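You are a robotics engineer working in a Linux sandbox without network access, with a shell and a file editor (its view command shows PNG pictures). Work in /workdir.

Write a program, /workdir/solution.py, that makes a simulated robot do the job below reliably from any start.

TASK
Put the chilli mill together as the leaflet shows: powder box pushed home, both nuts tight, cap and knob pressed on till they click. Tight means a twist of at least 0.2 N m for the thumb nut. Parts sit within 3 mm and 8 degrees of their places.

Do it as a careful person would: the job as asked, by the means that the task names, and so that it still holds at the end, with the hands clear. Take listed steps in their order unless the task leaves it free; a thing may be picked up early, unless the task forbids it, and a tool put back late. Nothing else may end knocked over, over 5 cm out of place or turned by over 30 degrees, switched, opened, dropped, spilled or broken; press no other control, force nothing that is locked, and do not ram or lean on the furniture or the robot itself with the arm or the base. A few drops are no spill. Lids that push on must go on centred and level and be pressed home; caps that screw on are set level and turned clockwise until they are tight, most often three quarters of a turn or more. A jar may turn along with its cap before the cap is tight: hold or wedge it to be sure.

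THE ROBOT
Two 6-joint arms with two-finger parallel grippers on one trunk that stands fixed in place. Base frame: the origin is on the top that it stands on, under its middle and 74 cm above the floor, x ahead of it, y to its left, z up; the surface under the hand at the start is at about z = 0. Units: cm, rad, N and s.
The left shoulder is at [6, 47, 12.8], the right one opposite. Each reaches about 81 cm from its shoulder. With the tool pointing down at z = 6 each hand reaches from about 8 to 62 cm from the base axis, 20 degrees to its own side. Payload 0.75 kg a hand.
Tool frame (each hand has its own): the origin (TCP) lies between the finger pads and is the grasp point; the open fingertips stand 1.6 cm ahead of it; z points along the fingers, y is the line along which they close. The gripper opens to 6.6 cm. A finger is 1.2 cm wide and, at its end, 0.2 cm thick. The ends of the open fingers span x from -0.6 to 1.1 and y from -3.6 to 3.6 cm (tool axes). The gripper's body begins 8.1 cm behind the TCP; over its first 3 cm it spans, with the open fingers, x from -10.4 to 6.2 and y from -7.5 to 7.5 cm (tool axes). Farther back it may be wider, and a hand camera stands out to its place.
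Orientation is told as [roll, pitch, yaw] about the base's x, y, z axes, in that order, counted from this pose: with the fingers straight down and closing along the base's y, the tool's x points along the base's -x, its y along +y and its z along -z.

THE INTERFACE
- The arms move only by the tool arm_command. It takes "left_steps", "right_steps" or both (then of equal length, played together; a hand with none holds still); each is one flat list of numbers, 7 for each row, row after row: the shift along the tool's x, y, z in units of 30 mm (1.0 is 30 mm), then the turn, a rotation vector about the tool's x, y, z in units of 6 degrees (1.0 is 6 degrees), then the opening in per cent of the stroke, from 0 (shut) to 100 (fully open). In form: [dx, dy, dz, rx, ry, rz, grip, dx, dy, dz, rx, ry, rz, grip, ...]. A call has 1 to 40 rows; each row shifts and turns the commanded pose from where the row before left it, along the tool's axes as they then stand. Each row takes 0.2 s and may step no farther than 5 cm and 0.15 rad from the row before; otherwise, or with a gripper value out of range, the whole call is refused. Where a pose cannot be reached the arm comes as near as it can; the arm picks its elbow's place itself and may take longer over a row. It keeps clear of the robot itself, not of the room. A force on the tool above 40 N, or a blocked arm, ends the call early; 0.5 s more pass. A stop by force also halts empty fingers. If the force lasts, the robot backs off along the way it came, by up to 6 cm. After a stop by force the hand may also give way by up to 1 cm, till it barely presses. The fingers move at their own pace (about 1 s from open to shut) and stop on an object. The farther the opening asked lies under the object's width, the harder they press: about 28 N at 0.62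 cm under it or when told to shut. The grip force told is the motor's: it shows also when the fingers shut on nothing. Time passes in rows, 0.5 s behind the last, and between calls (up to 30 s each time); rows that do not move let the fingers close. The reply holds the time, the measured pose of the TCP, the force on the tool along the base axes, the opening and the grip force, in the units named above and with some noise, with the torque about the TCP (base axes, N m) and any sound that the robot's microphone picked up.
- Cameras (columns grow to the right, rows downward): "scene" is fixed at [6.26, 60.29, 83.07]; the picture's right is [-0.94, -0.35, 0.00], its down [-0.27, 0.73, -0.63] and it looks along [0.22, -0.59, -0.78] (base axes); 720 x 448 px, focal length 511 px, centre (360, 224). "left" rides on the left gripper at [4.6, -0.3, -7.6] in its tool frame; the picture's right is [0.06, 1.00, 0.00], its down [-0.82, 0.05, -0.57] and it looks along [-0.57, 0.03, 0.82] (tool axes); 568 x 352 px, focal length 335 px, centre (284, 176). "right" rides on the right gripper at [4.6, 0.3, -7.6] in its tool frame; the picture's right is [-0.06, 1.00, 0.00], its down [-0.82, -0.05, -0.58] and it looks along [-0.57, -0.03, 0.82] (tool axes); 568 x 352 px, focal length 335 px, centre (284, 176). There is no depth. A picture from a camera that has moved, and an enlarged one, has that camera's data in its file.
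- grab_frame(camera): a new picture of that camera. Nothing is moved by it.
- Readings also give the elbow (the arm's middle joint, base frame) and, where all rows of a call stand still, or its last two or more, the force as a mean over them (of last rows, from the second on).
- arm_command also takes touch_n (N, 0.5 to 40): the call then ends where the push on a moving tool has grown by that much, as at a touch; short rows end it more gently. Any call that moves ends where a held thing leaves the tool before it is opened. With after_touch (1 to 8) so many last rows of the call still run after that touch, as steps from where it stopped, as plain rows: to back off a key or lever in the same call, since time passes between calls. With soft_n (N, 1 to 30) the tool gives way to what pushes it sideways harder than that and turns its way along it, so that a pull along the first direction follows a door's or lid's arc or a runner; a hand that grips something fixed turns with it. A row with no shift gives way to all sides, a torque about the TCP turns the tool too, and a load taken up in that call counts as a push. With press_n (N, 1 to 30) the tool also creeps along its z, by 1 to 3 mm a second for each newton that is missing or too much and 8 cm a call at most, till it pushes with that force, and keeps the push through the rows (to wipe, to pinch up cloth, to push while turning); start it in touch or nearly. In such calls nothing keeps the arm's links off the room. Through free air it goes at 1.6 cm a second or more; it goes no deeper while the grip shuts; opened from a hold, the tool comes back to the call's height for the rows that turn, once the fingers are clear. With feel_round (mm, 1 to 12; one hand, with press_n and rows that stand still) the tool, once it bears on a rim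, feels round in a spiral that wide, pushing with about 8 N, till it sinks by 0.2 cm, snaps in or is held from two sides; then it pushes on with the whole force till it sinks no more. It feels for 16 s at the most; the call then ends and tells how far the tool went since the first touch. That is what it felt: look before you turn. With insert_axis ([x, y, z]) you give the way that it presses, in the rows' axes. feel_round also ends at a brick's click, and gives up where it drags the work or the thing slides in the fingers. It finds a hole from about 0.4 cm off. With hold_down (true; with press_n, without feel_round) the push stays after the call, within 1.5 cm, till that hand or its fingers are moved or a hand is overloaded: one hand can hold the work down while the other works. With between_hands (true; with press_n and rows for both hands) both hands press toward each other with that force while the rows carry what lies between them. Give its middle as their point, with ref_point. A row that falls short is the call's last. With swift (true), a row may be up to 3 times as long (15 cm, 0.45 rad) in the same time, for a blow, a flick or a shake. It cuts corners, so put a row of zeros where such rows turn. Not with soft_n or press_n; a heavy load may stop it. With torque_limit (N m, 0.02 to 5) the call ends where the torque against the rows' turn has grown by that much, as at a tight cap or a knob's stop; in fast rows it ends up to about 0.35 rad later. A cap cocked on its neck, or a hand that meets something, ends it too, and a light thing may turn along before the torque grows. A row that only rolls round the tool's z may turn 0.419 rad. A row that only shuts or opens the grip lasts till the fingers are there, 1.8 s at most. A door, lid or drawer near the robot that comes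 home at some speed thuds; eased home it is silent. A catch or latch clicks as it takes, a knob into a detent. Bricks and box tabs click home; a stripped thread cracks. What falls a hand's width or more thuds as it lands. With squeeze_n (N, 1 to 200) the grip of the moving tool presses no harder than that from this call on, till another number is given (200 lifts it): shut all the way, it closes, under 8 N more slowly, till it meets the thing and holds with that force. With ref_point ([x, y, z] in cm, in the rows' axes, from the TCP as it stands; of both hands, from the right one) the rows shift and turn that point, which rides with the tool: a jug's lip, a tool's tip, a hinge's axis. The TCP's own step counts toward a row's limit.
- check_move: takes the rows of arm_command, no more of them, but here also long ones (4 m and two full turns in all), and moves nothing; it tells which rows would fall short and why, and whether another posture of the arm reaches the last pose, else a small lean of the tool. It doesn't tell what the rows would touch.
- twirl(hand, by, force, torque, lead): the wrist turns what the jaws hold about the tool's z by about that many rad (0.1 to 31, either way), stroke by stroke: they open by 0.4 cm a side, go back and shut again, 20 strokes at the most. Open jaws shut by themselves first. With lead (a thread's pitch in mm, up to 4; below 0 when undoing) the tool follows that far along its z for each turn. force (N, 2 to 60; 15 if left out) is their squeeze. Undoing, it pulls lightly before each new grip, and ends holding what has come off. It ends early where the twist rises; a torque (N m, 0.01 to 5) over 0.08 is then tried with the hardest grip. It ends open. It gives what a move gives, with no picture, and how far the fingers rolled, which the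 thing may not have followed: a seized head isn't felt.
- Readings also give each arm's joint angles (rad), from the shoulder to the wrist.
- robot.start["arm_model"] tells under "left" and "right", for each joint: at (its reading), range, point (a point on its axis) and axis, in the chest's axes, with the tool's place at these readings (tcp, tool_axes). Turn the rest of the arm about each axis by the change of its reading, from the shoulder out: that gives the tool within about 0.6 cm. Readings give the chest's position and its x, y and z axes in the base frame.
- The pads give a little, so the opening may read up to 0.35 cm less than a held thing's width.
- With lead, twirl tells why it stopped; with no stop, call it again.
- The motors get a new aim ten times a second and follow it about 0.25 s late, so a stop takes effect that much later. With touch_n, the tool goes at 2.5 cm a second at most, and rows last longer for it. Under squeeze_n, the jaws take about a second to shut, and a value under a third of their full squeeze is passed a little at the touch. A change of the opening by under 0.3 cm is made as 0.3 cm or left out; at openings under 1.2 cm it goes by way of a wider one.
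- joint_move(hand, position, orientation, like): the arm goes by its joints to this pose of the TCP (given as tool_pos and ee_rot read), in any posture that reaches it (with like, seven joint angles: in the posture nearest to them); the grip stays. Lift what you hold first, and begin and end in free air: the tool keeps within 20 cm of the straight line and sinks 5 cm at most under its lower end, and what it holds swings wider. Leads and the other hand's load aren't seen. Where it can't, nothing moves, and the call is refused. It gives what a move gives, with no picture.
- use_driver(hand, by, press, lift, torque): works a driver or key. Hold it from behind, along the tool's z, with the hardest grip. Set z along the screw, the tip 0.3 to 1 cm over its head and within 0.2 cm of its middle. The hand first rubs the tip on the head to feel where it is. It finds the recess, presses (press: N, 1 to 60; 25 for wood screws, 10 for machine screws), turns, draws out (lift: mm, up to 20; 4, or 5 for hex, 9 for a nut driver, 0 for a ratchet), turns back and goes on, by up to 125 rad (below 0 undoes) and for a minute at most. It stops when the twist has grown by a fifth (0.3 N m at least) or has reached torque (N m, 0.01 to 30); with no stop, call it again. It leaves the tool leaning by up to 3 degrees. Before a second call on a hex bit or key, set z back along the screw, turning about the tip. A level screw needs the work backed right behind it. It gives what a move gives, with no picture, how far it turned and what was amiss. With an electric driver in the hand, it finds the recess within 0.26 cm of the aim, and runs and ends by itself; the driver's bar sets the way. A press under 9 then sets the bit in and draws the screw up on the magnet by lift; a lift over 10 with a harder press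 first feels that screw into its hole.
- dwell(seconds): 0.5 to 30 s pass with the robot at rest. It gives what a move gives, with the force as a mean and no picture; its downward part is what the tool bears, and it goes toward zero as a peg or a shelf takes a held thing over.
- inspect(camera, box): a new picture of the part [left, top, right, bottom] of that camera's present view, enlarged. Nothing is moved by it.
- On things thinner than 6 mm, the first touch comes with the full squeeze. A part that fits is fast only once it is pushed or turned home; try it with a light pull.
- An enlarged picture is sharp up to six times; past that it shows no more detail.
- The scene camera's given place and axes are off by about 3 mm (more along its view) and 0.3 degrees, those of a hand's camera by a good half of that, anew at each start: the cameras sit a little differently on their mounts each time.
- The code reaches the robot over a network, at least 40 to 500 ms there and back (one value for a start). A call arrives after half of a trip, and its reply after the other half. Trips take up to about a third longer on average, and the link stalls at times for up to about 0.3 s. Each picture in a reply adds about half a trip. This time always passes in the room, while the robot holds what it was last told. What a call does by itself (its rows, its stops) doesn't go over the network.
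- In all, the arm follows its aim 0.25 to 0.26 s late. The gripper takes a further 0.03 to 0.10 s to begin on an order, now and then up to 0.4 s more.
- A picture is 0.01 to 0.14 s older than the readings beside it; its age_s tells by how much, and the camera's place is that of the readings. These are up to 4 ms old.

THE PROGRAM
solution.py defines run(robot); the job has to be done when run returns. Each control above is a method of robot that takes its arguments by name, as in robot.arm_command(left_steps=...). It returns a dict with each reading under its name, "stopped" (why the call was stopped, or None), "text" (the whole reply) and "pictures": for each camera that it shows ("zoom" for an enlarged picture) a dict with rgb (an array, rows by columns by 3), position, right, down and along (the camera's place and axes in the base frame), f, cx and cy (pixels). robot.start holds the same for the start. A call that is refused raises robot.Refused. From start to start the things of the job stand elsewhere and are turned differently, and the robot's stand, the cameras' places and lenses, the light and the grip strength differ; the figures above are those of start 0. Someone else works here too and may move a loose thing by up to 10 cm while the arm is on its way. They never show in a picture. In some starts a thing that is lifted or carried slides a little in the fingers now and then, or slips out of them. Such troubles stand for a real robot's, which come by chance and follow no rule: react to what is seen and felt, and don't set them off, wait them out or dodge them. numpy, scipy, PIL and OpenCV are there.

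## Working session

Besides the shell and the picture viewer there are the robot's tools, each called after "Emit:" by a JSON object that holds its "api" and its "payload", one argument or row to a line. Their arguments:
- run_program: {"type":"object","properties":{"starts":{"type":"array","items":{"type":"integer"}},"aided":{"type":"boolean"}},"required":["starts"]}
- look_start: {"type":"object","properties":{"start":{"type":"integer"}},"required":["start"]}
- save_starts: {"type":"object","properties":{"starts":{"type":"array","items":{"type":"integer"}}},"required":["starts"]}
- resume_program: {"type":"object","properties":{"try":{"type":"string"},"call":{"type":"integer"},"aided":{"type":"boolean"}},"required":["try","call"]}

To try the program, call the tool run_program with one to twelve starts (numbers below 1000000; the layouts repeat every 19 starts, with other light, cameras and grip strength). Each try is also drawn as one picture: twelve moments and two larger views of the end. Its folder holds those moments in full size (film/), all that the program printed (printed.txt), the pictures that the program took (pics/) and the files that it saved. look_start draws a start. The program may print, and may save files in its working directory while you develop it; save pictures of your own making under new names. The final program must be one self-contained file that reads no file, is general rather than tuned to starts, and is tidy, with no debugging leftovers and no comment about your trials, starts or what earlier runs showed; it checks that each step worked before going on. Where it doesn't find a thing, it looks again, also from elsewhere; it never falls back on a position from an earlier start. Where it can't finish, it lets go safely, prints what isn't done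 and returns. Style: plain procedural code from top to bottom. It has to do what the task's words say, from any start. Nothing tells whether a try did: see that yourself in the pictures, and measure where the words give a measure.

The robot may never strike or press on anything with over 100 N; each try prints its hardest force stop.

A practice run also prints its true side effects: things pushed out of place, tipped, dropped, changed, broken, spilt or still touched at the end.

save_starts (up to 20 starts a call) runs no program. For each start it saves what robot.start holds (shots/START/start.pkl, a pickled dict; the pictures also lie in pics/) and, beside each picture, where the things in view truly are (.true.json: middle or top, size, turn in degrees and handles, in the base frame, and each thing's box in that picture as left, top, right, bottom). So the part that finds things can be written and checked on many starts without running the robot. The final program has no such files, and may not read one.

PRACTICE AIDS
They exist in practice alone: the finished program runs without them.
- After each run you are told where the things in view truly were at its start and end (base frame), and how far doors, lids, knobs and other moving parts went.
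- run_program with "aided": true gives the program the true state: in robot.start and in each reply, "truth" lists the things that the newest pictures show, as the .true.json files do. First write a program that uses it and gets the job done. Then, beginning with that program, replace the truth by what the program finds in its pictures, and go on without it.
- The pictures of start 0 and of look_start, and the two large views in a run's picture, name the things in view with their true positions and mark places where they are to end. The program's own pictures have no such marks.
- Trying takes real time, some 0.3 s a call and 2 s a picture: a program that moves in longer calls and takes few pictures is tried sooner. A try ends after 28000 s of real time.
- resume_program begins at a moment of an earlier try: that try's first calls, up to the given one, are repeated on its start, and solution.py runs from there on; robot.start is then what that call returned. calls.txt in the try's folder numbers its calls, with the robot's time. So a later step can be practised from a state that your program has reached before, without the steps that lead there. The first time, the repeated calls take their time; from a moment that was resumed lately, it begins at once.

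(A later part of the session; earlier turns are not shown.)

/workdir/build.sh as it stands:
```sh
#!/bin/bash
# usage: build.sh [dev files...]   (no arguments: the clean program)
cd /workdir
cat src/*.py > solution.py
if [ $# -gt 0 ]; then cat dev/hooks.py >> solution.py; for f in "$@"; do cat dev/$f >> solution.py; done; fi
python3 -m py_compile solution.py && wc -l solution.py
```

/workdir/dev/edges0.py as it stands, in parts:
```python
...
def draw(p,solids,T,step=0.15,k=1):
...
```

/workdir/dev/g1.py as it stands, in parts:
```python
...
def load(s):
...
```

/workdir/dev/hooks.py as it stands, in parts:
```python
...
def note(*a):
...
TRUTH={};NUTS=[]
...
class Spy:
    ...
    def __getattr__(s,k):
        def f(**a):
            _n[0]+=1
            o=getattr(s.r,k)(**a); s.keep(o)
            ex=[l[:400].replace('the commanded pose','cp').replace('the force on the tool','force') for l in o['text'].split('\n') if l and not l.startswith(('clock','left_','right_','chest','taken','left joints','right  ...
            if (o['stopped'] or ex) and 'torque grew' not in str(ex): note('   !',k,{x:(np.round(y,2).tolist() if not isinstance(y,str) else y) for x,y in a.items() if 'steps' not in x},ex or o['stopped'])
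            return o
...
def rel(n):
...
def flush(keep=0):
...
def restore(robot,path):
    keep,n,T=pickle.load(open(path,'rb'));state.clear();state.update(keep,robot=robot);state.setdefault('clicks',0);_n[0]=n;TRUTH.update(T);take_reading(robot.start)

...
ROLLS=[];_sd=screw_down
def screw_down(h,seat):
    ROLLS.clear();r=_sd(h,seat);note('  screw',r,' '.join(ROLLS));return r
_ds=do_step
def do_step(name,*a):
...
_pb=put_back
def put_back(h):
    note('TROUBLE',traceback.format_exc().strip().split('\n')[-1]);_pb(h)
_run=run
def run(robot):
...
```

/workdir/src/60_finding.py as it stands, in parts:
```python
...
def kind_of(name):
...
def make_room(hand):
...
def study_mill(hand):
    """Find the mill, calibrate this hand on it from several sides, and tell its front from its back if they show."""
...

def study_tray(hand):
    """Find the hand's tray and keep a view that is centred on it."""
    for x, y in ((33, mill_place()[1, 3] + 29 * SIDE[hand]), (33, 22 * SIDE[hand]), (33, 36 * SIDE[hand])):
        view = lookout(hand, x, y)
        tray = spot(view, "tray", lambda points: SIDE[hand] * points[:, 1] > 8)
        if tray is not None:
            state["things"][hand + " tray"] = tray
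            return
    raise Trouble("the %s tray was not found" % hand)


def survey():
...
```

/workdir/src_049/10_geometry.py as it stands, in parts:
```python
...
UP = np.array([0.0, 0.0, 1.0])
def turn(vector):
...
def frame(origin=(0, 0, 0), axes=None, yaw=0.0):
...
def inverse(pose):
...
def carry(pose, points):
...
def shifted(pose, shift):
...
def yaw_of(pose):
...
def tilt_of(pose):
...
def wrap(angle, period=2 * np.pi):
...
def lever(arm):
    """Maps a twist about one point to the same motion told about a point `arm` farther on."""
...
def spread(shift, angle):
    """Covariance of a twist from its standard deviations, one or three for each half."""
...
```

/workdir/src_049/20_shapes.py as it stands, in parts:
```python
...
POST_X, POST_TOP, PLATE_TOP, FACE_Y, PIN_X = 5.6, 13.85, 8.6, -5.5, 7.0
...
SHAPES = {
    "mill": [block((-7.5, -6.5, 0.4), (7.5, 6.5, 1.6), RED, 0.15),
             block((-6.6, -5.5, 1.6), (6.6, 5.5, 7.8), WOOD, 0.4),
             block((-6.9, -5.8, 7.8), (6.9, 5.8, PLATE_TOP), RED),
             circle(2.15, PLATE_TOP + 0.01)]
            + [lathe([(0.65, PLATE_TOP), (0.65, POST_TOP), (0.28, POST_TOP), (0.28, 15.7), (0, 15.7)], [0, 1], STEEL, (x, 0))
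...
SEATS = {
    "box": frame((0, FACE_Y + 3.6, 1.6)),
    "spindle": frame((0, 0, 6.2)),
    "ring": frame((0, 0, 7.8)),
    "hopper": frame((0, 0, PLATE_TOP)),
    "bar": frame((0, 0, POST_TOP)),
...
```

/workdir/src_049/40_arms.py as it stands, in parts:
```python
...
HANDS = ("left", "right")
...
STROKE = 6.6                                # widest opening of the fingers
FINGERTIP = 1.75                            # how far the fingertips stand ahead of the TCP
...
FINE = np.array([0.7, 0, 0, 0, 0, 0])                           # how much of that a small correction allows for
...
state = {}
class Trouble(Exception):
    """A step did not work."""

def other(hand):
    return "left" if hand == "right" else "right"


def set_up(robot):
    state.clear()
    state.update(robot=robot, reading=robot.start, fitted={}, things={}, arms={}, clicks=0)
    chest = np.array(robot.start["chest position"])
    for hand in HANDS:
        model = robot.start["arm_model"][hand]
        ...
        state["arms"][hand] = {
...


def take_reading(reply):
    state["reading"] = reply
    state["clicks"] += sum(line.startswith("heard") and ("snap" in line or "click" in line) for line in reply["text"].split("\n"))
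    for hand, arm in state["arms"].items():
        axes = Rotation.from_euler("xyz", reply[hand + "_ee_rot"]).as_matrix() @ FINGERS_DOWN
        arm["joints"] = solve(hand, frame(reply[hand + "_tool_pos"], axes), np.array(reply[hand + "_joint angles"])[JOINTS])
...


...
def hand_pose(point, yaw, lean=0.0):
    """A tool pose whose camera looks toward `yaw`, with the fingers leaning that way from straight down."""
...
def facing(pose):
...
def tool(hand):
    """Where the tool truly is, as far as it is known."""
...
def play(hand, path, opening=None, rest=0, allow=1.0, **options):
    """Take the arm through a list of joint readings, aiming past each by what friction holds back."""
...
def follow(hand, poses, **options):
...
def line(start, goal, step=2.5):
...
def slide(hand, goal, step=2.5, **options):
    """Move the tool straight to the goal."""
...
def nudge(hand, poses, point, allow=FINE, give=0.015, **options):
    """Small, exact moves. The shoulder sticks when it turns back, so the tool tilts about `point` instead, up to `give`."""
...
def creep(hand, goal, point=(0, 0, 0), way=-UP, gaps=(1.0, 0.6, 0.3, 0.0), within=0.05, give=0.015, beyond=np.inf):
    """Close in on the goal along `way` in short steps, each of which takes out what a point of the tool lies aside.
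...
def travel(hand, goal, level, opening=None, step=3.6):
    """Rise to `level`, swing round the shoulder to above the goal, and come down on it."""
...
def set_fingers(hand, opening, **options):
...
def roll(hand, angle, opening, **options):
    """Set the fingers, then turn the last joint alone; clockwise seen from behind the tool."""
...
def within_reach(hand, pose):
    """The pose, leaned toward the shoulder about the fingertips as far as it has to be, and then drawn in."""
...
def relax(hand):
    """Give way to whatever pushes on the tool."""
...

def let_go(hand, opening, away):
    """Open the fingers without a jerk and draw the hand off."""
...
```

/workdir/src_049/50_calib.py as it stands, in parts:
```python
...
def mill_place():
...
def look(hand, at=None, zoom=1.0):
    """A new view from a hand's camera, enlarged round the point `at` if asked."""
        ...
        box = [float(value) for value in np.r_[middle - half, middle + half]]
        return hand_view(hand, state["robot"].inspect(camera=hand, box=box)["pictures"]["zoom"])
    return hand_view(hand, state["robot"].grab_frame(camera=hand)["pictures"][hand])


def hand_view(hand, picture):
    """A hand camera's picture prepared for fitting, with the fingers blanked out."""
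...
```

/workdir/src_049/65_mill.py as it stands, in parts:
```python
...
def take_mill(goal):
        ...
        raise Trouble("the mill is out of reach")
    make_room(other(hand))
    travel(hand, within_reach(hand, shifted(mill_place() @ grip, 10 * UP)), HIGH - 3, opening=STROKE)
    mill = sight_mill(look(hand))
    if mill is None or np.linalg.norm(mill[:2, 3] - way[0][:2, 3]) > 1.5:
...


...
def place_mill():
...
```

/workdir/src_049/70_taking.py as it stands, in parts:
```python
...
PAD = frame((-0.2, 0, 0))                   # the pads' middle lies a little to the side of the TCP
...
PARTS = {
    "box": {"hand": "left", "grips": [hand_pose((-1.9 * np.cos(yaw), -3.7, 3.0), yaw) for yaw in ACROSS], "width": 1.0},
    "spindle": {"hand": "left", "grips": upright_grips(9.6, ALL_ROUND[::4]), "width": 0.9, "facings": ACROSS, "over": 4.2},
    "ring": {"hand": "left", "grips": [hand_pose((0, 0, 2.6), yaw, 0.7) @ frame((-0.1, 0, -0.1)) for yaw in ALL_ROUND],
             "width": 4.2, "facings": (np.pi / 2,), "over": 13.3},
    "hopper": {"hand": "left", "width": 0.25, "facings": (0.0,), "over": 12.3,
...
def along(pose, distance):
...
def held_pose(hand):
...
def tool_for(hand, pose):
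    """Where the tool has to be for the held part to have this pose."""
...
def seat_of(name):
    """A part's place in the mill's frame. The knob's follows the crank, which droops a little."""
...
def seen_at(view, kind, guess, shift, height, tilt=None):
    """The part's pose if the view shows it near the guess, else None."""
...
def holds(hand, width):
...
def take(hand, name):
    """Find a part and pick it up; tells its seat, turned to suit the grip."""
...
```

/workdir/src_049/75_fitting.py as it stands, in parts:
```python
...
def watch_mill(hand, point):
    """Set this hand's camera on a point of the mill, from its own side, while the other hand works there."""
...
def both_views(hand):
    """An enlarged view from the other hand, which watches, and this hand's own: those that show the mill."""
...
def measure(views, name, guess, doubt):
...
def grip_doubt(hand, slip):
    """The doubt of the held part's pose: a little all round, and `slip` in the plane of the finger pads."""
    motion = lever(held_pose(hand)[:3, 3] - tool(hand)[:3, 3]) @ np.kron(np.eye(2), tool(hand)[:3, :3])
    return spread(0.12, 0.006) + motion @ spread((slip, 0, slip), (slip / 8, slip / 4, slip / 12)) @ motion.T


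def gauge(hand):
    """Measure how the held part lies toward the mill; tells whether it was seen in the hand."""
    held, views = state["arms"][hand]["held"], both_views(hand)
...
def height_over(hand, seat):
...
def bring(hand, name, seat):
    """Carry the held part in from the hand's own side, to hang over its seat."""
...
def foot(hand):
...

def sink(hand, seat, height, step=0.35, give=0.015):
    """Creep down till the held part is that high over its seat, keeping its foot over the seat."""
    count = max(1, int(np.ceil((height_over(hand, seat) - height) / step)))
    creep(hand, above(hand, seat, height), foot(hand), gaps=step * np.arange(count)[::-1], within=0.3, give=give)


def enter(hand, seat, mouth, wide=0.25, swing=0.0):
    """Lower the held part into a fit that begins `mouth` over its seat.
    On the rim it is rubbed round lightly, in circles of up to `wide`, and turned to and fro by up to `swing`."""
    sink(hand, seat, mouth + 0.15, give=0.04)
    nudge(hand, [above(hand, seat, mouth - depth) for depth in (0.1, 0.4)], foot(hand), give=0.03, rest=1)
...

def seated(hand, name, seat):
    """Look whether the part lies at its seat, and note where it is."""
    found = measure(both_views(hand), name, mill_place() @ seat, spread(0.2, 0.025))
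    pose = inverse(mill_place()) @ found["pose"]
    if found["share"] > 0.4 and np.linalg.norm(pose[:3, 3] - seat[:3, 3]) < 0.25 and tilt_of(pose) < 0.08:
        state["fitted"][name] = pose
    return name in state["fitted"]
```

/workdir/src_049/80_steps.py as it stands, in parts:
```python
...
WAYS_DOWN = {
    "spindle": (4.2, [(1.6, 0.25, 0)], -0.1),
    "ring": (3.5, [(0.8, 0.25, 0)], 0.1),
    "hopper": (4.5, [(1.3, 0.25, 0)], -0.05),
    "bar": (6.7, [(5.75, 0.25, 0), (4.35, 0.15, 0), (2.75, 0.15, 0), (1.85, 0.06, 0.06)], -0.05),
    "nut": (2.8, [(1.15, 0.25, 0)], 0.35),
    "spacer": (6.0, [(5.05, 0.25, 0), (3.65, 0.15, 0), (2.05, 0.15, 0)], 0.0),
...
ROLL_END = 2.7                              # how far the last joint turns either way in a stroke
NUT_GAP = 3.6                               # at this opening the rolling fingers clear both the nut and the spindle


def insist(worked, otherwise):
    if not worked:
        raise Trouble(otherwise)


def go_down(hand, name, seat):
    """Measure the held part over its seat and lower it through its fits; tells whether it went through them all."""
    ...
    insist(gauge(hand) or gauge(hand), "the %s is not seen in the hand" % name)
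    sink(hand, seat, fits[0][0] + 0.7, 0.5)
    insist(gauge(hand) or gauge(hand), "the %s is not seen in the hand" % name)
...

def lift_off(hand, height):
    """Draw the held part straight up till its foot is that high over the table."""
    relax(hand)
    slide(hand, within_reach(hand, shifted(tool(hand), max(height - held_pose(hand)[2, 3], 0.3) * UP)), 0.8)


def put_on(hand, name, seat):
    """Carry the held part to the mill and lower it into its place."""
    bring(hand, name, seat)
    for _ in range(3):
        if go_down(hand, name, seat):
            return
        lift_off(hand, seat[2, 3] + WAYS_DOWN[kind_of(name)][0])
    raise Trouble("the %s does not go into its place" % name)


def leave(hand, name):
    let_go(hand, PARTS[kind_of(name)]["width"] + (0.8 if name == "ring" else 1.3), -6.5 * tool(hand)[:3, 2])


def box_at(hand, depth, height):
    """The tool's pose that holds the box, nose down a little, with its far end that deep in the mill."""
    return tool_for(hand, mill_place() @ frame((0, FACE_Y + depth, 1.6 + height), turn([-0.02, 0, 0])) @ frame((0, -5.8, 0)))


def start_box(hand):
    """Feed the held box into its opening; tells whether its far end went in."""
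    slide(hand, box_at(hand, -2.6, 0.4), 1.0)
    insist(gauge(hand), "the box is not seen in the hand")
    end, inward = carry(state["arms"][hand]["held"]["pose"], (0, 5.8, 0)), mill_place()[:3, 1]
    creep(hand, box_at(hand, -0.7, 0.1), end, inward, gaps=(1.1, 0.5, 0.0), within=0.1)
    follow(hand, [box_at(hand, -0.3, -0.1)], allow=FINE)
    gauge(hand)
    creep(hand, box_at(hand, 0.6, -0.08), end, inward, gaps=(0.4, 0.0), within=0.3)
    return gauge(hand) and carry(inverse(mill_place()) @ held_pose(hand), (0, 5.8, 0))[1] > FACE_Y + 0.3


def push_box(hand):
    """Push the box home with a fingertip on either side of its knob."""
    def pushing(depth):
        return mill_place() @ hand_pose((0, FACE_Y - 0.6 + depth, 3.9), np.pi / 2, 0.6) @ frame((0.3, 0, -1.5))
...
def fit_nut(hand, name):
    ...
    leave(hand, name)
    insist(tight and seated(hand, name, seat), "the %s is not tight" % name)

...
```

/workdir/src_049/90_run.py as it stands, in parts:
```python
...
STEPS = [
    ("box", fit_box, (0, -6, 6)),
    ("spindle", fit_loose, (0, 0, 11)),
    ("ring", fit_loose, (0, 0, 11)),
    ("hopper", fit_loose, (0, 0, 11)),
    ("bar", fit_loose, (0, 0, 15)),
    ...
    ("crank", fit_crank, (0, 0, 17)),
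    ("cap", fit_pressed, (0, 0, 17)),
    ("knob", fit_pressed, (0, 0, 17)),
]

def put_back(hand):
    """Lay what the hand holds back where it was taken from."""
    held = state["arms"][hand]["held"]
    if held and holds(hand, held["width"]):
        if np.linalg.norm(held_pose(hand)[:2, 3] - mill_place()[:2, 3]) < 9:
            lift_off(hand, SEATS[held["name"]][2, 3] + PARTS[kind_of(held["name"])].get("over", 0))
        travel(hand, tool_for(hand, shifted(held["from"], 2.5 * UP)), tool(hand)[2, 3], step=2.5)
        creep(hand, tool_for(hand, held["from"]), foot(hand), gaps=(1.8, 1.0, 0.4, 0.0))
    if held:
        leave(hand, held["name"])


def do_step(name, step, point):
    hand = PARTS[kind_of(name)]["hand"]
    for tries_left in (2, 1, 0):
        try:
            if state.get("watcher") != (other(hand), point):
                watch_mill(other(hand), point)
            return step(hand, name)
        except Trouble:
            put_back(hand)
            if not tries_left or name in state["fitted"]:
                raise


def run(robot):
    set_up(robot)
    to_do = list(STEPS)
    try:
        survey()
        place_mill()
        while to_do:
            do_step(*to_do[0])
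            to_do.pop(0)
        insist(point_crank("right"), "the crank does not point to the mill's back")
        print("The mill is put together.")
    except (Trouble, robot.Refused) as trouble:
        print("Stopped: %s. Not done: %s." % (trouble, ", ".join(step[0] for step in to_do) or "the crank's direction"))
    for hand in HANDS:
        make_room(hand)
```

View /workdir/pics/a.png

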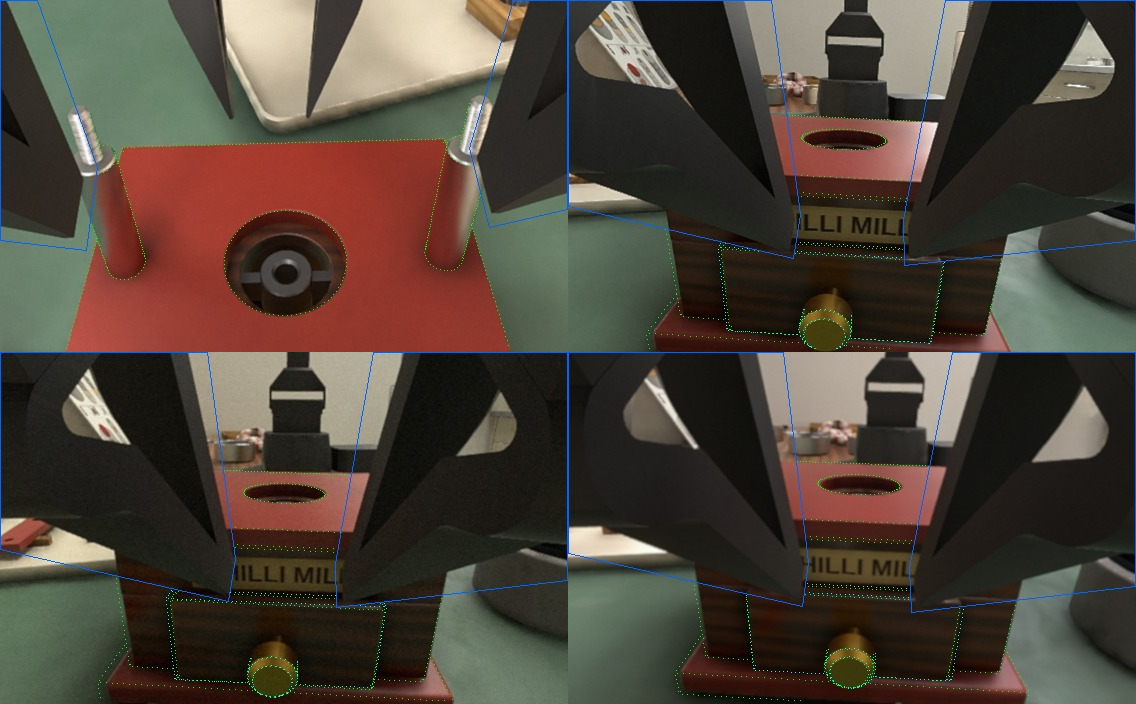

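```bash
cd /workdir && cat > dev/ed.py <<'E'
def sub(f,a,b):
    s=open('/workdir/src/'+f).read();assert s.count(a)==1,(f,a,s.count(a));open('/workdir/src/'+f,'w').write(s.replace(a,b))
def between(f,a,b,new):
    s=open('/workdir/src/'+f).read();assert s.count(a)==1,(f,a,s.count(a));i=s.index(a);j=s.index(b,i) if b else len(s);open('/workdir/src/'+f,'w').write(s[:i]+new+s[j:])
E
cd dev && python3 - <<'E'
from ed import *
sub('40_arms.py','fitted={}, things={}, arms={}, clicks=0)','fitted={}, things={}, arms={}, touches={}, clicks=0, pops=0)')
sub('40_arms.py','''def take_reading(reply):
    state["reading"] = reply
    state["clicks"] += sum(line.startswith("heard") and ("snap" in line or "click" in line) for line in reply["text"].split("\\n"))
''','''def listen(reply):
    """Count the sounds of parts that click home or pop off."""
    heard = " ".join(line for line in reply["text"].split("\\n") if line.startswith("heard"))
    state["clicks"] += "snap" in heard or "click" in heard
    state["pops"] += "pop" in heard
    return reply


def take_reading(reply):
    state["reading"] = listen(reply)
''')
sub('50_calib.py','''hand_view(hand, state["robot"].inspect(camera=hand, box=box)["pictures"]["zoom"])''','''hand_view(hand, listen(state["robot"].inspect(camera=hand, box=box))["pictures"]["zoom"])''')
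sub('50_calib.py','''hand_view(hand, state["robot"].grab_frame(camera=hand)["pictures"][hand])''','''hand_view(hand, listen(state["robot"].grab_frame(camera=hand))["pictures"][hand])''')
between('40_arms.py','def let_go(',None,'''def draw(hand, shift, step, **options):
    """Draw the hand that far off, and go on where it has stuck or stopped short for any reason but force."""
    goal = within_reach(hand, shifted(tool(hand), shift))
    for _ in range(3):
        reply = slide(hand, goal, step, **options)
        if np.linalg.norm(tool(hand)[:3, 3] - goal[:3, 3]) < 0.7 or "force" in str(reply["stopped"]):
            break


def let_go(hand, opening, away):
    """Open the fingers without a jerk and draw the hand off."""
    relax(hand)
    set_fingers(hand, opening)
    state["arms"][hand]["held"] = None
    draw(hand, away, 2.0)


''')
sub('40_arms.py','def draw(hand, shift, step, **options):','def draw(hand, shift, step):')
sub('40_arms.py','reply = slide(hand, goal, step, **options)','reply = slide(hand, goal, step)')
sub('60_finding.py','''        study_tray(hand)
    if "front known" not in state:
        raise Trouble("the mill's front was not told from its back")
''','''        study_tray(hand)
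    for hand in HANDS:
        if "front known" not in state:
            make_room(other(hand))
            study_mill(hand)
    insist("front known" in state, "the mill's front was not told from its back")
''')
sub('40_arms.py','''def other(hand):''','''def insist(worked, otherwise):
    if not worked:
        raise Trouble(otherwise)


def other(hand):''')
sub('80_steps.py','''def insist(worked, otherwise):
    if not worked:
        raise Trouble(otherwise)


''','')
sub('65_mill.py','''    make_room(other(hand))
    travel(''','''    make_room(other(hand))
    state["watcher"] = None
    travel(''')
sub('40_arms.py','touches={}, clicks=0','touches={}, watcher=None, clicks=0')

# fitting
sub('75_fitting.py','''    """The doubt of the held part's pose: a little all round, and `slip` in the plane of the finger pads."""
    motion = lever(held_pose(hand)[:3, 3] - tool(hand)[:3, 3]) @ np.kron(np.eye(2), tool(hand)[:3, :3])
    return spread(0.12, 0.006) + motion @ spread((slip, 0, slip), (slip / 8, slip / 4, slip / 12)) @ motion.T
''','''    """The doubt of the held part's pose: a little all round, and `slip` in the plane of the finger pads.

    The box's droop is left out: it shows badly from behind, and the mill's ledge takes it up."""
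    rocking = 0 if state["arms"][hand]["held"]["name"] == "box" else slip / 8
    motion = lever(held_pose(hand)[:3, 3] - tool(hand)[:3, 3]) @ np.kron(np.eye(2), tool(hand)[:3, :3])
    return spread(0.12, 0.006) + motion @ spread((slip, 0, slip), (rocking, slip / 4, slip / 12)) @ motion.T
''')
sub('75_fitting.py','def sink(hand, seat, height, step=0.35, give=0.015):','def sink(hand, seat, height, step, within, give):')
sub('75_fitting.py','within=0.3, give=give)','within=within, give=give)')
sub('75_fitting.py','sink(hand, seat, mouth + 0.15, give=0.04)','sink(hand, seat, mouth + 0.15, 0.35, 0.1 if wide >= 0.25 else 0.3, 0.04)')
sub('75_fitting.py','def enter(hand, seat, mouth, wide=0.25, swing=0.0):','def enter(hand, seat, mouth, wide, swing):')
sub('80_steps.py','sink(hand, seat, fits[0][0] + 0.7, 0.5)','sink(hand, seat, fits[0][0] + 0.7, 0.5, 0.3, 0.015)')
between('75_fitting.py','def seated(',None,'''def seated(hand, name, seat):
    """Look whether the part lies at its seat, and if so note where it is."""
    views = both_views(hand)
    close, askew = (measure(views, name, mill_place() @ seat, doubt)
                    for doubt in (spread(0.2, 0.025), spread((0.25, 0.25, 0.6), (0.13, 0.13, 0.1))))
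    found = askew if askew["share"] > close["share"] + 0.1 else close
    pose = inverse(mill_place()) @ found["pose"]
    miss = pose[:3, 3] - seat[:3, 3]
    there = found["share"] > 0.38 and np.linalg.norm(miss[:2]) < 0.27 and abs(miss[2]) < 0.35 and tilt_of(pose) < 0.1
    if there:
        state["fitted"][name] = pose
    return there


''')

between('80_steps.py','def lift_off(',None,'''def lift_off(hand, height):
    """Draw the held part straight up till its foot is that high over the table."""
    relax(hand)
    draw(hand, max(height - held_pose(hand)[2, 3], 0.3) * UP, 0.8)


def lies_home(hand, seat):
    """Whether the lowered part, still in the fingers, is down and level."""
    gauge(hand)
    return height_over(hand, seat) < 0.55 and tilt_of(held_pose(hand)) < 0.1


def put_on(hand, name, seat, check=lambda hand, seat: True):
    """Lower the part that hangs over the mill into its place, with a new start if it catches."""
    for _ in range(4):
        if go_down(hand, name, seat) and check(hand, seat):
            return
        lift_off(hand, seat[2, 3] + WAYS_DOWN[kind_of(name)][0])
    raise Trouble("the %s does not go into its place" % name)


def leave(hand, name):
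    let_go(hand, PARTS[kind_of(name)]["width"] + (0.8 if name == "ring" else 1.3), -6.5 * tool(hand)[:3, 2])


def take_again(hand, held, release):
    """Take hold of a part once more, just where it was let go."""
    slide(hand, along(release, -2.5), 1.5)
    creep(hand, release, way=release[:3, 2], gaps=(1.6, 0.8, 0.3, 0.0), within=0.1)
    set_fingers(hand, 0, squeeze_n=200)
    state["arms"][hand]["held"] = held
    insist(holds(hand, held["width"]), "the %s is not in its place" % held["name"])


def fit_loose(hand, name):
    """A part that only has to be laid in its place."""
    seat = take(hand, name)
    bring(hand, name, seat)
    for _ in range(3):
        put_on(hand, name, seat, lies_home)
        held, release = state["arms"][hand]["held"], tool(hand)
        leave(hand, name)
        if seated(hand, name, seat) or seated(hand, name, seat):
            return
        take_again(hand, held, release)
        lift_off(hand, seat[2, 3] + WAYS_DOWN[kind_of(name)][0])
    raise Trouble("the %s does not stay in its place" % name)


def box_at(hand, depth, height, aside=0.0, yaw=0.0):
    """The tool's pose that holds the box, nose down a little, with a far corner that deep in the mill and that far aside."""
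    corner = frame((BOX_CORNER[0] + aside, FACE_Y + depth, 1.6 + height), turn(yaw * UP) @ turn([-0.03, 0, 0]))
    return tool_for(hand, mill_place() @ corner @ frame(-BOX_CORNER))


def start_box(hand):
    """Feed the held box into its opening, or draw it out again; tells whether it went in.

    It is set on the ledge askew, goes in with one corner, is laid against that side of the opening and is straightened."""
    slide(hand, box_at(hand, -2.4, 1.1, -0.45, 0.16), 1.0)
    insist(gauge(hand) or gauge(hand), "the box is not seen in the hand")
    corner = carry(state["arms"][hand]["held"]["pose"], BOX_CORNER)
    creep(hand, box_at(hand, -0.45, 1.1, -0.45, 0.16), corner, mill_place()[:3, 1], gaps=(1.1, 0.5, 0.0), within=0.12)
    for stop in ((-0.45, -0.25, -0.45, 0.16), (0.65, -0.25, -0.45, 0.16), (0.65, -0.25, 0.6, 0.16),
                 (1.1, -0.2, 0.5, 0.08), (2.4, -0.15, 0.1, 0.0)):
        slide(hand, box_at(hand, *stop), 0.4)
    if gauge(hand) and carry(inverse(mill_place()) @ held_pose(hand), BOX_CORNER * (0, 1, 0))[1] > FACE_Y + 1.4:
        return True
    draw(hand, -5 * mill_place()[:3, 1] + 0.2 * UP, 0.8)
    return False


def push_box(hand):
    """Push the box home with a fingertip on either side of its knob, and look whether it is there."""
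    def pushing(depth):
        return mill_place() @ hand_pose((0, FACE_Y - 0.6 + depth, 3.9), np.pi / 2, 0.6) @ frame((0.3, 0, -1.5))

    travel(hand, pushing(-6.5), 12, opening=3.4)
    slide(hand, pushing(-0.6), 1.0)
    for depth in (-0.3, 0.0, 0.3, 0.6):
        follow(hand, [pushing(depth)], allow=FINE)
    draw(hand, -6 * tool(hand)[:3, 2], 2.5)
    slide(hand, mill_place() @ hand_pose((0, FACE_Y - 8, 14), np.pi / 2, 0.25), opening=STROKE)
    axes = np.kron(np.eye(2), mill_place()[:3, :3])
    sliding = axes @ spread((0.05, 0.5, 0.02), (0.004, 0.004, 0.01)) @ axes.T
    views = both_views(hand)
    found = measure(views, "box", mill_place() @ SEATS["box"], sliding)
    return found["share"] > 0.33 and (inverse(mill_place()) @ found["pose"])[1, 3] > SEATS["box"][1, 3] - 0.2


def fit_box(hand, name):
    seat = take(hand, name)
    travel(hand, box_at(hand, -4.5, 1.6, -0.45, 0.16), 10)
    insist(start_box(hand) or start_box(hand), "the box does not go into the mill")
    slide(hand, box_at(hand, 5.4, -0.15), 1.0)
    leave(hand, name)
    state["fitted"][name] = seat
    insist(any(push_box(hand) for _ in range(3)), "the box is not home")


def shift_grip(hand, nut, roll_to):
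    """Let go of the nut, roll the wrist back above it and set the fingers round it anew, by sight; tells where it is."""
    set_fingers(hand, NUT_GAP)
    draw(hand, hand_pose(nut + 3.7 * UP, 0)[:3, 3] - tool(hand)[:3, 3], 1.0)
    roll(hand, roll_to - state["arms"][hand]["joints"][5], NUT_GAP)
    seen = seen_at(look(hand), "nut", frame(nut), 0.4, 0.25)
    nut = nut if seen is None else seen[:3, 3]
    creep(hand, hand_pose(nut + 2.05 * UP, facing(tool(hand))), gaps=(0.9, 0.3, 0.0), within=0.12, give=0.025, beyond=0.2)
    return nut


def tighten(hand):
    """Turn the nut on in small steps with the hardest grip; tells the greatest twist that it has taken."""
    twists = [0.0]
    while len(twists) < 13 and twists[-1] < 0.35:
        twists.append(roll(hand, 0.04, 0, squeeze_n=200)[hand + "_moment"][2])
    return np.sort(twists)[-2:].mean()


def screw_down(hand, name, seat):
    """Run the nut down its stud in long strokes of the wrist and tighten it; tells the twist that it has taken."""
    arm, twists, stiff = state["arms"][hand], [], False
    nut, arm["held"] = held_pose(hand)[:3, 3], None
    relax(hand)
    for stroke in range(18):
        nut = shift_grip(hand, nut, 0.0 if stiff else -ROLL_END)
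        twist = tighten(hand) if stiff else 0.0
        if twist > 0.14:
            twists.append(twist)
            if twist > 0.29 or len(twists) == 3:
                break
            roll(hand, 0.4, 0, squeeze_n=200)
            continue
        reply = roll(hand, ROLL_END - arm["joints"][5], 0, squeeze_n=14, torque_limit=0.12)
        stiff = bool(reply["stopped"]) or reply[hand + "_moment"][2] > 0.14 or stroke > 8
        if holds(hand, PARTS["nut"]["width"]):
            state["fitted"][name] = seat
        elif name not in state["fitted"]:
            break
    return max(twists, default=0.0)


def fit_nut(hand, name):
    seat = take(hand, name)
    bring(hand, name, seat)
    put_on(hand, name, seat)
    twist = screw_down(hand, name, seat)
    leave(hand, name)
    insist(twist > TIGHT and (seated(hand, name, seat) or seated(hand, name, seat)), "the %s is not tight" % name)


def point_crank(hand):
    """Turn the crank by its hub till it points to the mill's back."""
    fitted = state["fitted"]
    for turns_left in range(4, -1, -1):
        found = measure(both_views(hand), "crank", mill_place() @ fitted["crank"], spread(0.08, (0.035, 0.035, 0.12)))
        fitted["crank"] = inverse(mill_place()) @ found["pose"]
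        miss = wrap(yaw_of(SEATS["crank"]) - yaw_of(fitted["crank"]))
        if found["share"] > 0.35 and abs(miss) < (0.06 if turns_left else 0.11):
            return
        if found["share"] > 0.35 and turns_left:
            hub = mill_place() @ hand_pose(SEATS["crank"][:3, 3] + 2.2 * UP, yaw_of(fitted["crank"]) + np.pi)
            travel(hand, within_reach(hand, shifted(hub, 4.5 * UP)), 0, opening=4.0)
            if creep(hand, hub, gaps=(2.8, 1.5, 0.6, 0.0), within=0.1) < 0.4:
                roll(hand, -miss, 0, squeeze_n=14)
                fitted.update({name: frame(yaw=miss) @ fitted[name] for name in ("crank", "knob") if name in fitted})
            let_go(hand, 3.6, 5 * UP)
    raise Trouble("the crank does not point to the mill's back")


def fit_crank(hand, name):
    fit_loose(hand, name)
    point_crank(hand)


def set_on_pin(hand, name):
    """Set a part that has to be pressed home on its pin, and note where the shut fingertips would meet its top."""
    seat = take(hand, name)
    bring(hand, name, seat)
    put_on(hand, name, seat)
    relax(hand)
    top = seat[2, 3] + 0.25 + SHAPES[name][0]["profile"][:, 1].max()
    state["touches"][name] = hand_pose((*tool(hand)[:2, 3], top + FINGERTIP), facing(tool(hand)))
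    leave(hand, name)
    state["fitted"][name] = seat
    return seat


def press(hand, name):
    """Set the shut fingertips on a part and press ever harder; tells whether it has clicked."""
    touch, clicks = state["touches"][name], state["clicks"]
    travel(hand, within_reach(hand, shifted(touch, 2.2 * UP)), 0)
    set_fingers(hand, 0)
    creep(hand, touch, (0, 0, FINGERTIP), gaps=(0.9, 0.4, 0.0))
    for _ in range(28):
        if state["clicks"] > clicks or state["reading"]["stopped"]:
            break
        nudge(hand, [frame((*touch[:2, 3], tool(hand)[2, 3] - 0.3), touch[:3, :3])], (0, 0, FINGERTIP), rest=1)
    relax(hand)
    draw(hand, touch[:3, 3] + 2.8 * UP - tool(hand)[:3, 3], 1.0)
    set_fingers(hand, STROKE)
    return state["clicks"] > clicks


def fit_cap(hand, name):
    clicks = state["clicks"]
    seat = set_on_pin(hand, name)
    clicked = state["clicks"] > clicks or any(press(hand, name) for _ in range(3))
    insist(clicked and (seated(hand, name, seat) or seated(hand, name, seat)), "the cap has not clicked home")


def squeeze_knob(hand, seat):
    """Press the knob home between a finger on its top and one under the crank; tells whether it has clicked.

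    Pressed from above alone, the crank would lever the cap off."""
    clicks, knob = state["clicks"], carry(mill_place() @ seat, 0.4 * UP)
    approach = yaw_of(mill_place()) - np.pi / 2 + 0.6
    grip = hand_pose(1.5 * UP, approach, np.pi / 2) @ frame(yaw=np.pi / 2) @ PAD
    level = along(shifted(grip, knob), -7)
    upright = hand_pose(level[:3, 3] + 8.5 * UP, approach - np.pi / 2)
    way = line(upright, shifted(level, 5 * UP)) + line(shifted(level, 5 * UP), level)
    travel(hand, within_reach(hand, upright), 0, opening=STROKE)
    follow(hand, way)
    for _ in range(3):
        seen = seen_at(look(hand), "knob", frame(knob), 0.7, 0.7, 0.04)
        if seen is not None:
            slide(hand, along(shifted(grip, seen[:3, 3]), -3.5), 1.5)
            seen = seen_at(look(hand), "knob", seen, 0.25, 0.25, 0.04)
        if seen is not None:
            creep(hand, shifted(grip, seen[:3, 3]), way=grip[:3, 2], gaps=(2.4, 1.5, 0.7, 0.0), within=0.08)
            play(hand, [], opening=0, rest=4, squeeze_n=200)
            set_fingers(hand, STROKE)
        draw(hand, ((level[:3, 3] - tool(hand)[:3, 3]) @ grip[:3, 2]) * grip[:3, 2], 1.5)
        if state["clicks"] > clicks:
            break
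    follow(hand, way[::-1] + [within_reach(hand, upright)])
    return state["clicks"] > clicks


def fit_knob(hand, name):
    point_crank(hand)
    clicks, pops = state["clicks"], state["pops"]
    seat = set_on_pin(hand, name)
    clicked = state["clicks"] > clicks or squeeze_knob(hand, seat) or any(press(hand, name) for _ in range(2))
    insist(clicked, "the knob has not clicked home")
    insist(state["pops"] == pops or any(press(hand, "cap") for _ in range(3)), "the cap has come loose")
    travel(hand, within_reach(hand, shifted(state["touches"]["cap"], 5.5 * UP)), 0, opening=STROKE)
    point_crank(hand)
    insist(seated(hand, name, seat_of(name)) or seated(hand, name, seat_of(name)), "the knob is not in its place")


''')
sub('80_steps.py','''NUT_GAP = 3.6                               # at this opening the rolling fingers clear both the nut and the spindle
''','''NUT_GAP = 3.5                               # at this opening the fingers clear both the nut and the spindle
TIGHT = 0.22                                # N m as read: what the task asks, and the wrist's own friction
BOX_CORNER = np.array([3.6, 5.8, 0.0])      # the corner of the box that goes in first
''')
sub('80_steps.py','hand_pose(nut + 3.7 * UP, 0)[:3, 3] - tool','nut + 3.7 * UP - tool')
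sub('90_run.py','("cap", fit_pressed,','("cap", fit_cap,')
sub('90_run.py','("knob", fit_pressed,','("knob", fit_knob,')
between('90_run.py','def put_back(',None,'''def put_back(hand):
    """Lay what the hand holds back where it was taken from."""
    held = state["arms"][hand]["held"]
    if held and holds(hand, held["width"]):
        if np.linalg.norm(held_pose(hand)[:2, 3] - mill_place()[:2, 3]) < 9:
            lift_off(hand, SEATS[held["name"]][2, 3] + PARTS[kind_of(held["name"])].get("over", 0))
        travel(hand, tool_for(hand, shifted(held["from"], 2.5 * UP)), max(tool(hand)[2, 3], 10), step=2.5)
        creep(hand, tool_for(hand, held["from"]), foot(hand), gaps=(1.8, 1.0, 0.4, 0.0))
    if held:
        leave(hand, held["name"])


def do_step(name, step, point):
    hand = PARTS[kind_of(name)]["hand"]
    for tries_left in (3, 2, 1, 0):
        try:
            if "spindle" not in state["fitted"]:
                place_mill()
            if state["watcher"] != (other(hand), point):
                watch_mill(other(hand), point)
            return step(hand, name)
        except Trouble:
            put_back(hand)
            if not tries_left or name in state["fitted"]:
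                raise


def run(robot):
    set_up(robot)
    to_do = list(STEPS)
    try:
        survey()
        while to_do:
            do_step(*to_do[0])
            to_do.pop(0)
        print("The mill is put together.")
    except (Trouble, robot.Refused) as trouble:
        print("Stopped: %s. Not done: %s." % (trouble, ", ".join(step[0] for step in to_do)))
    for hand in HANDS:
        try:
            put_back(hand)
            make_room(hand)
        except (Trouble, robot.Refused) as trouble:
            print("The %s hand is not clear: %s." % (hand, trouble))
''')
E
cd .. && grep -n "watcher" src/*.py | cut -c1-140; grep -h "stopped" runs/049*/log.txt | sed 's/^.*\[.stopped/stopped/' | cut -c1-110 | sort | uniq -c | sort -rn | head
```

```text
src/40_arms.py:31:    state.update(robot=robot, reading=robot.start, fitted={}, things={}, arms={}, touches={}, watcher=None, clicks=0, pops
src/65_mill.py:59:    state["watcher"] = None
src/75_fitting.py:13:    state["watcher"] = (hand, point)
src/75_fitting.py:27:    watched = look(other(hand), carry(mill_place(), state["watcher"][1]), 1.8)
src/90_run.py:37:            if state["watcher"] != (other(hand), point):
      2 stopped in row 6 (left hand): force changed by as much as was asked; cp now lies on the row's line, as far alo
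      1 stopped in row 7 (right hand): the held thing left the tool; cp is now the measured one']
      1 stopped in row 6 (right hand): the held thing left the tool; cp is now the measured one']
      1 stopped in row 6 (left hand): the held thing left the tool; cp is now the measured one']
      1 stopped in row 5 (left hand): force changed by as much as was asked; cp now lies on the row's line, as far alo
      1 stopped in row 12 (right hand): the arm was blocked (hand on something outside); cp is now the measured one']
      1 stopped in row 10 (right hand): the held thing left the tool; cp is now the measured one']
      1 stopped in row 1 (right hand): the arm was blocked (hand on something outside); cp is now the measured one']
      1 stopped in row 1 (left hand): force passed its limit at 49 N (the readings are from after the stop); cp is now
      1 stopped in row 1 (left hand): force passed its limit at 48 N (the readings are from after the stop); cp is now
```

```bash
cd /workdir/dev && python3 - <<'E'
from ed import *
sub('40_arms.py','''and go on where it has stuck or stopped short for any reason but force."""''','''going on where friction or the loss of a part has cut the way short."""''')
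sub('40_arms.py','''        reply = slide(hand, goal, step)
        if np.linalg.norm(tool(hand)[:3, 3] - goal[:3, 3]) < 0.7 or "force" in str(reply["stopped"]):
''','''        stopped = slide(hand, goal, step)["stopped"]
        if np.linalg.norm(tool(hand)[:3, 3] - goal[:3, 3]) < 0.7 or stopped and "left the tool" not in stopped:
''')
between('40_arms.py','def let_go(',None,'''def let_go(hand, opening, away):
    """Open the fingers without a jerk and draw the hand off; tells where it let go."""
    relax(hand)
    release = tool(hand)
    set_fingers(hand, opening)
    state["arms"][hand]["held"] = None
    draw(hand, away, 2.0)
    return release


''')
between('75_fitting.py','def seated(',None,'''def seated(hand, name, seat, proud=0.0):
    """Look, twice if need be, whether the part lies at its seat or up to `proud` over it; if so, note where it is."""
    seat = shifted(seat, proud / 2 * UP)
    for _ in range(2):
        views = both_views(hand)
        close, askew = (measure(views, name, mill_place() @ seat, doubt)
                        for doubt in (spread(0.2, 0.025), spread((0.25, 0.25, 0.6), (0.13, 0.13, 0.1))))
        found = askew if askew["share"] > close["share"] + 0.1 else close
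        pose = inverse(mill_place()) @ found["pose"]
        miss = pose[:3, 3] - seat[:3, 3]
        if found["share"] > 0.38 and np.linalg.norm(miss[:2]) < 0.27 and abs(miss[2]) < 0.35 + proud / 2 and tilt_of(pose) < 0.1:
            state["fitted"][name] = pose
            return True
    return False


''')
between('80_steps.py','def lies_home(','def take_again(','''def lies_home(hand, name, seat):
    """Whether the lowered part, still in the fingers, is down and level."""
    gauge(hand)
    return height_over(hand, seat) < WAYS_DOWN[kind_of(name)][2] + 0.55 and tilt_of(held_pose(hand)) < 0.1


def put_on(hand, name, seat):
    """Lower the part that hangs over the mill into its place, with a new start if it catches."""
    for _ in range(4):
        if go_down(hand, name, seat) and lies_home(hand, name, seat):
            return
        lift_off(hand, seat[2, 3] + WAYS_DOWN[kind_of(name)][0])
    raise Trouble("the %s does not go into its place" % name)


def leave(hand, name):
    return let_go(hand, PARTS[kind_of(name)]["width"] + (0.8 if name == "ring" else 1.3), -6.5 * tool(hand)[:3, 2])


''')
between('80_steps.py','def fit_loose(','def box_at(','''def fit_loose(hand, name, proud=0.0):
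    """Lay a part in its place, or up to `proud` over it; tells its seat and where the hand let go."""
    seat = take(hand, name)
    bring(hand, name, seat)
    for _ in range(3):
        put_on(hand, name, seat)
        held = state["arms"][hand]["held"]
        release = leave(hand, name)
        if seated(hand, name, seat, proud):
            return seat, release
        take_again(hand, held, release)
        lift_off(hand, seat[2, 3] + WAYS_DOWN[kind_of(name)][0])
    raise Trouble("the %s does not stay in its place" % name)


''')
between('80_steps.py','def set_on_pin(','def press(','''def set_on_pin(hand, name):
    """Set a part that has to be pressed home on its pin, and note where the shut fingertips would meet its top."""
    seat, release = fit_loose(hand, name, 0.8)
    top = seat[2, 3] + 0.25 + SHAPES[name][0]["profile"][:, 1].max()
    state["touches"][name] = hand_pose((*release[:2, 3], top + FINGERTIP), facing(release))
    return seat


''')
sub('80_steps.py','(seated(hand, name, seat) or seated(hand, name, seat)), "the %s is not tight"','seated(hand, name, seat), "the %s is not tight"')
sub('80_steps.py','(seated(hand, name, seat) or seated(hand, name, seat)), "the cap','seated(hand, name, seat), "the cap')
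sub('80_steps.py','seated(hand, name, seat_of(name)) or seated(hand, name, seat_of(name))','seated(hand, name, seat_of(name))')
sub('80_steps.py','"nut": (2.8, [(1.15, 0.25, 0)], 0.35),','"nut": (2.8, [(1.15, 0.25, 0)], 0.35),')
s=open('hooks.py').read()
s=s.replace('''def screw_down(h,seat):
    ROLLS.clear();r=_sd(h,seat);note('  screw',r,' '.join(ROLLS));return r
''','''def screw_down(h,name,seat):
    ROLLS.clear();r=_sd(h,name,seat);note('  screw','%.2f'%r,' '.join(ROLLS));return r
def nutyaw(h):
    if not TRUTH: return
    state['robot'].grab_frame(camera=h)
    if NUTS:
        t=min(NUTS,key=lambda t:np.linalg.norm(np.array(t['centre'])-tool(h)[:3,3]));ROLLS.append('{%d m%d}'%(t['yaw'],TRUTH['chilli mill']['yaw']))
_ti=tighten
def tighten(h):
    nutyaw(h);r=_ti(h);nutyaw(h);return r
_sq=squeeze_knob
def squeeze_knob(h,seat):
    TRACE[0]=1;r=_sq(h,seat);TRACE[0]=0;note('  squeeze',r,rel('cap'),rel('knob'));return r
_sf=set_fingers
def set_fingers(h,o,**k):
    if TRACE[0]: note('    fingers',state['arms'][h]['width'],state['reading'][h+'_finger_force'],state['reading'][h+'_force'])
    return _sf(h,o,**k)
_ta=take_again
def take_again(*a):
    note('  AGAIN');return _ta(*a)
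_lf=lift_off
def lift_off(*a):
    note('  LIFTOFF');return _lf(*a)
_sb=start_box
def start_box(h):
    r=_sb(h);note('  start_box',r);return r
''')
s=s.replace("if (o['stopped'] or ex) and 'torque grew' not in str(ex): note(","if (o['stopped'] or ex) and 'torque grew' not in str(ex): note(")
s=s.replace("ex or o['stopped'])","[e[:110] for e in ex],repr(o['stopped'])[:60])")
s=s.replace("    note('TROUBLE',traceback.format_exc().strip().split('\\n')[-1]);_pb(h)","    if 'Trouble' in traceback.format_exc(): note('TROUBLE',traceback.format_exc().strip().split('\\n')[-1])\n    _pb(h)")
s=s.replace("keep,n,T=pickle.load(open(path,'rb'));state.clear();state.update(keep,robot=robot);state.setdefault('clicks',0);","keep,n,T=pickle.load(open(path,'rb'));state.clear();state.update(keep,robot=robot);state.setdefault('clicks',0);state.setdefault('pops',0);state.setdefault('touches',{});")
open('hooks.py','w').write(s)
E
cd .. && grep -h -B1 -A1 "lowered" runs/049_start{4,13}/log.txt | grep -E "lowered|enter" | cut -c1-110 | tail -48; cat > dev/t1.py <<'E'
def run(robot):
    robot=Spy(robot);h='right'
    try:
        restore(robot,'/workdir/runs/044_start29/state_spacer.pkl');A=state['arms'][h]
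        for s in STEPS[8:]: do_step(*s)
        for hand in HANDS: make_room(hand)
    except Exception: note(traceback.format_exc())
    flush()
E
./build.sh t1.py
```

```text
 207   281   enter 1.60 True in 5 calls (0.01 -0.05 7.49 y-90.0 t1.3) [1.5, -4.2, 3.8] 0.79
 209   284   lowered (-0.02 0.02 6.21 y-89.9 t1.5) [0.1, 0.2, 3.6] 0.79
 248   343   enter 0.80 True in 5 calls (-0.05 -0.05 8.01 y22.2 t0.6) [1.1, -4.4, 4.3] 4.03
 250   345   lowered (-0.04 -0.02 7.96 y22.4 t0.5) [0.8, -2.8, 4.9] 4.03
 287   397   enter 1.30 True in 4 calls (0.05 -0.12 9.04 y45.0 t0.4) [1.4, -3.4, 1.6] 0.26
 289   399   lowered (0.05 -0.06 8.64 y45.1 t0.3) [-0.4, 0.0, 1.3] 0.26
 335   461   enter 1.85 True in 2 calls (-0.04 -0.03 15.26 y0.0 t1.0) [1.4, 4.4, 3.1] 2.36
 337   464   lowered (0.03 -0.03 13.98 y-0.1 t0.7) [-0.4, -0.8, 3.5] 2.36
 374   512   enter 1.15 True in 4 calls (-5.62 -0.06 15.32 y157.8 t0.4) [0.3, 1.0, 3.6] 2.45
 376   514   lowered (-5.68 -0.03 15.07 y157.8 t0.2) [2.0, 3.2, 15.6] 2.45
 462   654   enter 1.15 True in 3 calls (5.67 0.03 15.21 y-44.8 t0.3) [1.2, 7.3, 9.9] 2.41
 464   656   lowered (5.69 0.03 15.20 y-44.8 t0.2) [0.9, 0.9, 11.4] 2.41
 560   807   enter 2.05 True in 4 calls (0.02 0.04 16.03 y-44.9 t1.4) [1.4, 3.4, 4.4] 1.78
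 562   810   lowered (0.08 0.05 14.60 y-44.8 t1.2) [-2.1, -1.5, 1.9] 1.78
 629   900   enter 1.60 True in 4 calls (-0.02 -0.00 17.81 y179.9 t1.6) [1.5, 6.1, 2.5] 1.96
 631   903   lowered (-0.02 -0.07 16.67 y179.9 t1.4) [0.5, 5.5, 7.8] 1.96
 676   962   enter 1.45 True in 4 calls (-0.05 0.04 19.17 y-22.8 t0.8) [0.8, 2.0, 2.5] 1.64
 678   964   lowered (-0.06 -0.01 18.54 y-22.8 t0.9) [0.9, 4.7, 7.0] 1.64
 735  1039   enter 2.00 True in 3 calls (0.04 7.08 18.72 y-22.7 t1.2) [0.7, 1.3, 3.4] 2.52
 737  1042   lowered (0.06 7.09 17.75 y-22.5 t1.2) [0.6, 0.6, 7.2] 2.52
 135   170   enter 1.60 True in 4 calls (0.03 0.08 7.40 y-89.9 t0.1) [1.8, -3.2, 1.9] 0.79
 137   173   lowered (-0.00 0.09 6.17 y-90.0 t0.2) [1.2, 0.5, 9.0] 0.79
 172   215   enter 0.80 True in 3 calls (0.04 0.05 8.10 y22.3 t0.2) [1.3, -1.2, 2.9] 4.0
 174   217   lowered (0.04 0.06 7.96 y22.2 t0.2) [-0.3, 2.5, 5.8] 4.0
 210   261   enter 1.30 True in 3 calls (0.10 -0.01 9.49 y44.8 t0.2) [1.4, -2.4, 2.1] 0.32
 212   263   lowered (0.03 0.09 8.71 y44.7 t0.7) [1.5, -2.4, 12.3] 0.32
 260   321   enter 1.85 True in 2 calls (-0.01 -0.02 15.37 y-179.9 t0.2) [4.0, 16.3, 2.0] 2.37
 262   324   lowered (0.13 -0.01 14.05 y-180.0 t1.1) [3.1, 16.2, 4.2] 2.37
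 298   363   enter 1.15 True in 3 calls (-5.64 -0.06 15.41 y112.7 t0.6) [1.5, 2.1, 4.1] 2.48
 300   365   lowered (-5.63 0.00 15.08 y112.6 t0.6) [1.7, 4.1, 15.7] 2.48
 405   506   enter 1.15 True in 2 calls (5.62 0.06 15.21 y-135.0 t0.6) [0.2, 5.3, 7.7] 2.42
 407   508   lowered (5.62 0.05 15.21 y-135.0 t0.3) [-1.1, -5.2, 5.3] 2.42
 516   652   enter 2.05 True in 4 calls (0.07 0.12 16.10 y135.0 t0.5) [3.8, 13.1, 3.1] 1.78
 518   655   lowered (0.06 0.10 14.57 y135.0 t0.4) [2.3, 9.8, 0.0] 1.78
 621   766   enter 1.60 True in 4 calls (-0.00 0.03 17.75 y-179.9 t1.4) [0.9, 1.0, 1.6] 1.96
 623   768   lowered (0.01 -0.03 16.65 y-179.9 t2.1) [-0.4, 2.1, 3.5] 1.96
 667   820   enter 1.45 True in 4 calls (-0.01 -0.02 19.02 y135.1 t1.7) [2.1, 8.0, 3.7] 1.69
 669   822   lowered (-0.01 -0.00 18.55 y135.1 t1.9) [-2.3, -12.2, -6.1] 1.69
 727   882   enter 2.00 True in 5 calls (0.20 7.24 18.29 y157.4 t1.1) [-1.8, -2.4, -1.3] 2.5
 729   884   lowered (0.19 7.22 17.53 y157.5 t1.1) [0.7, 8.0, 10.0] 2.5
2144 solution.py
```

```bash
cd /workdir/dev && python3 - <<'E'
from ed import *
sub('80_steps.py','if go_down(hand, name, seat) and lies_home(hand, name, seat):','if go_down(hand, name, seat) and (kind_of(name) == "nut" or lies_home(hand, name, seat)):')
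E
cd .. && ./build.sh t1.py
```

```text
2144 solution.py
```

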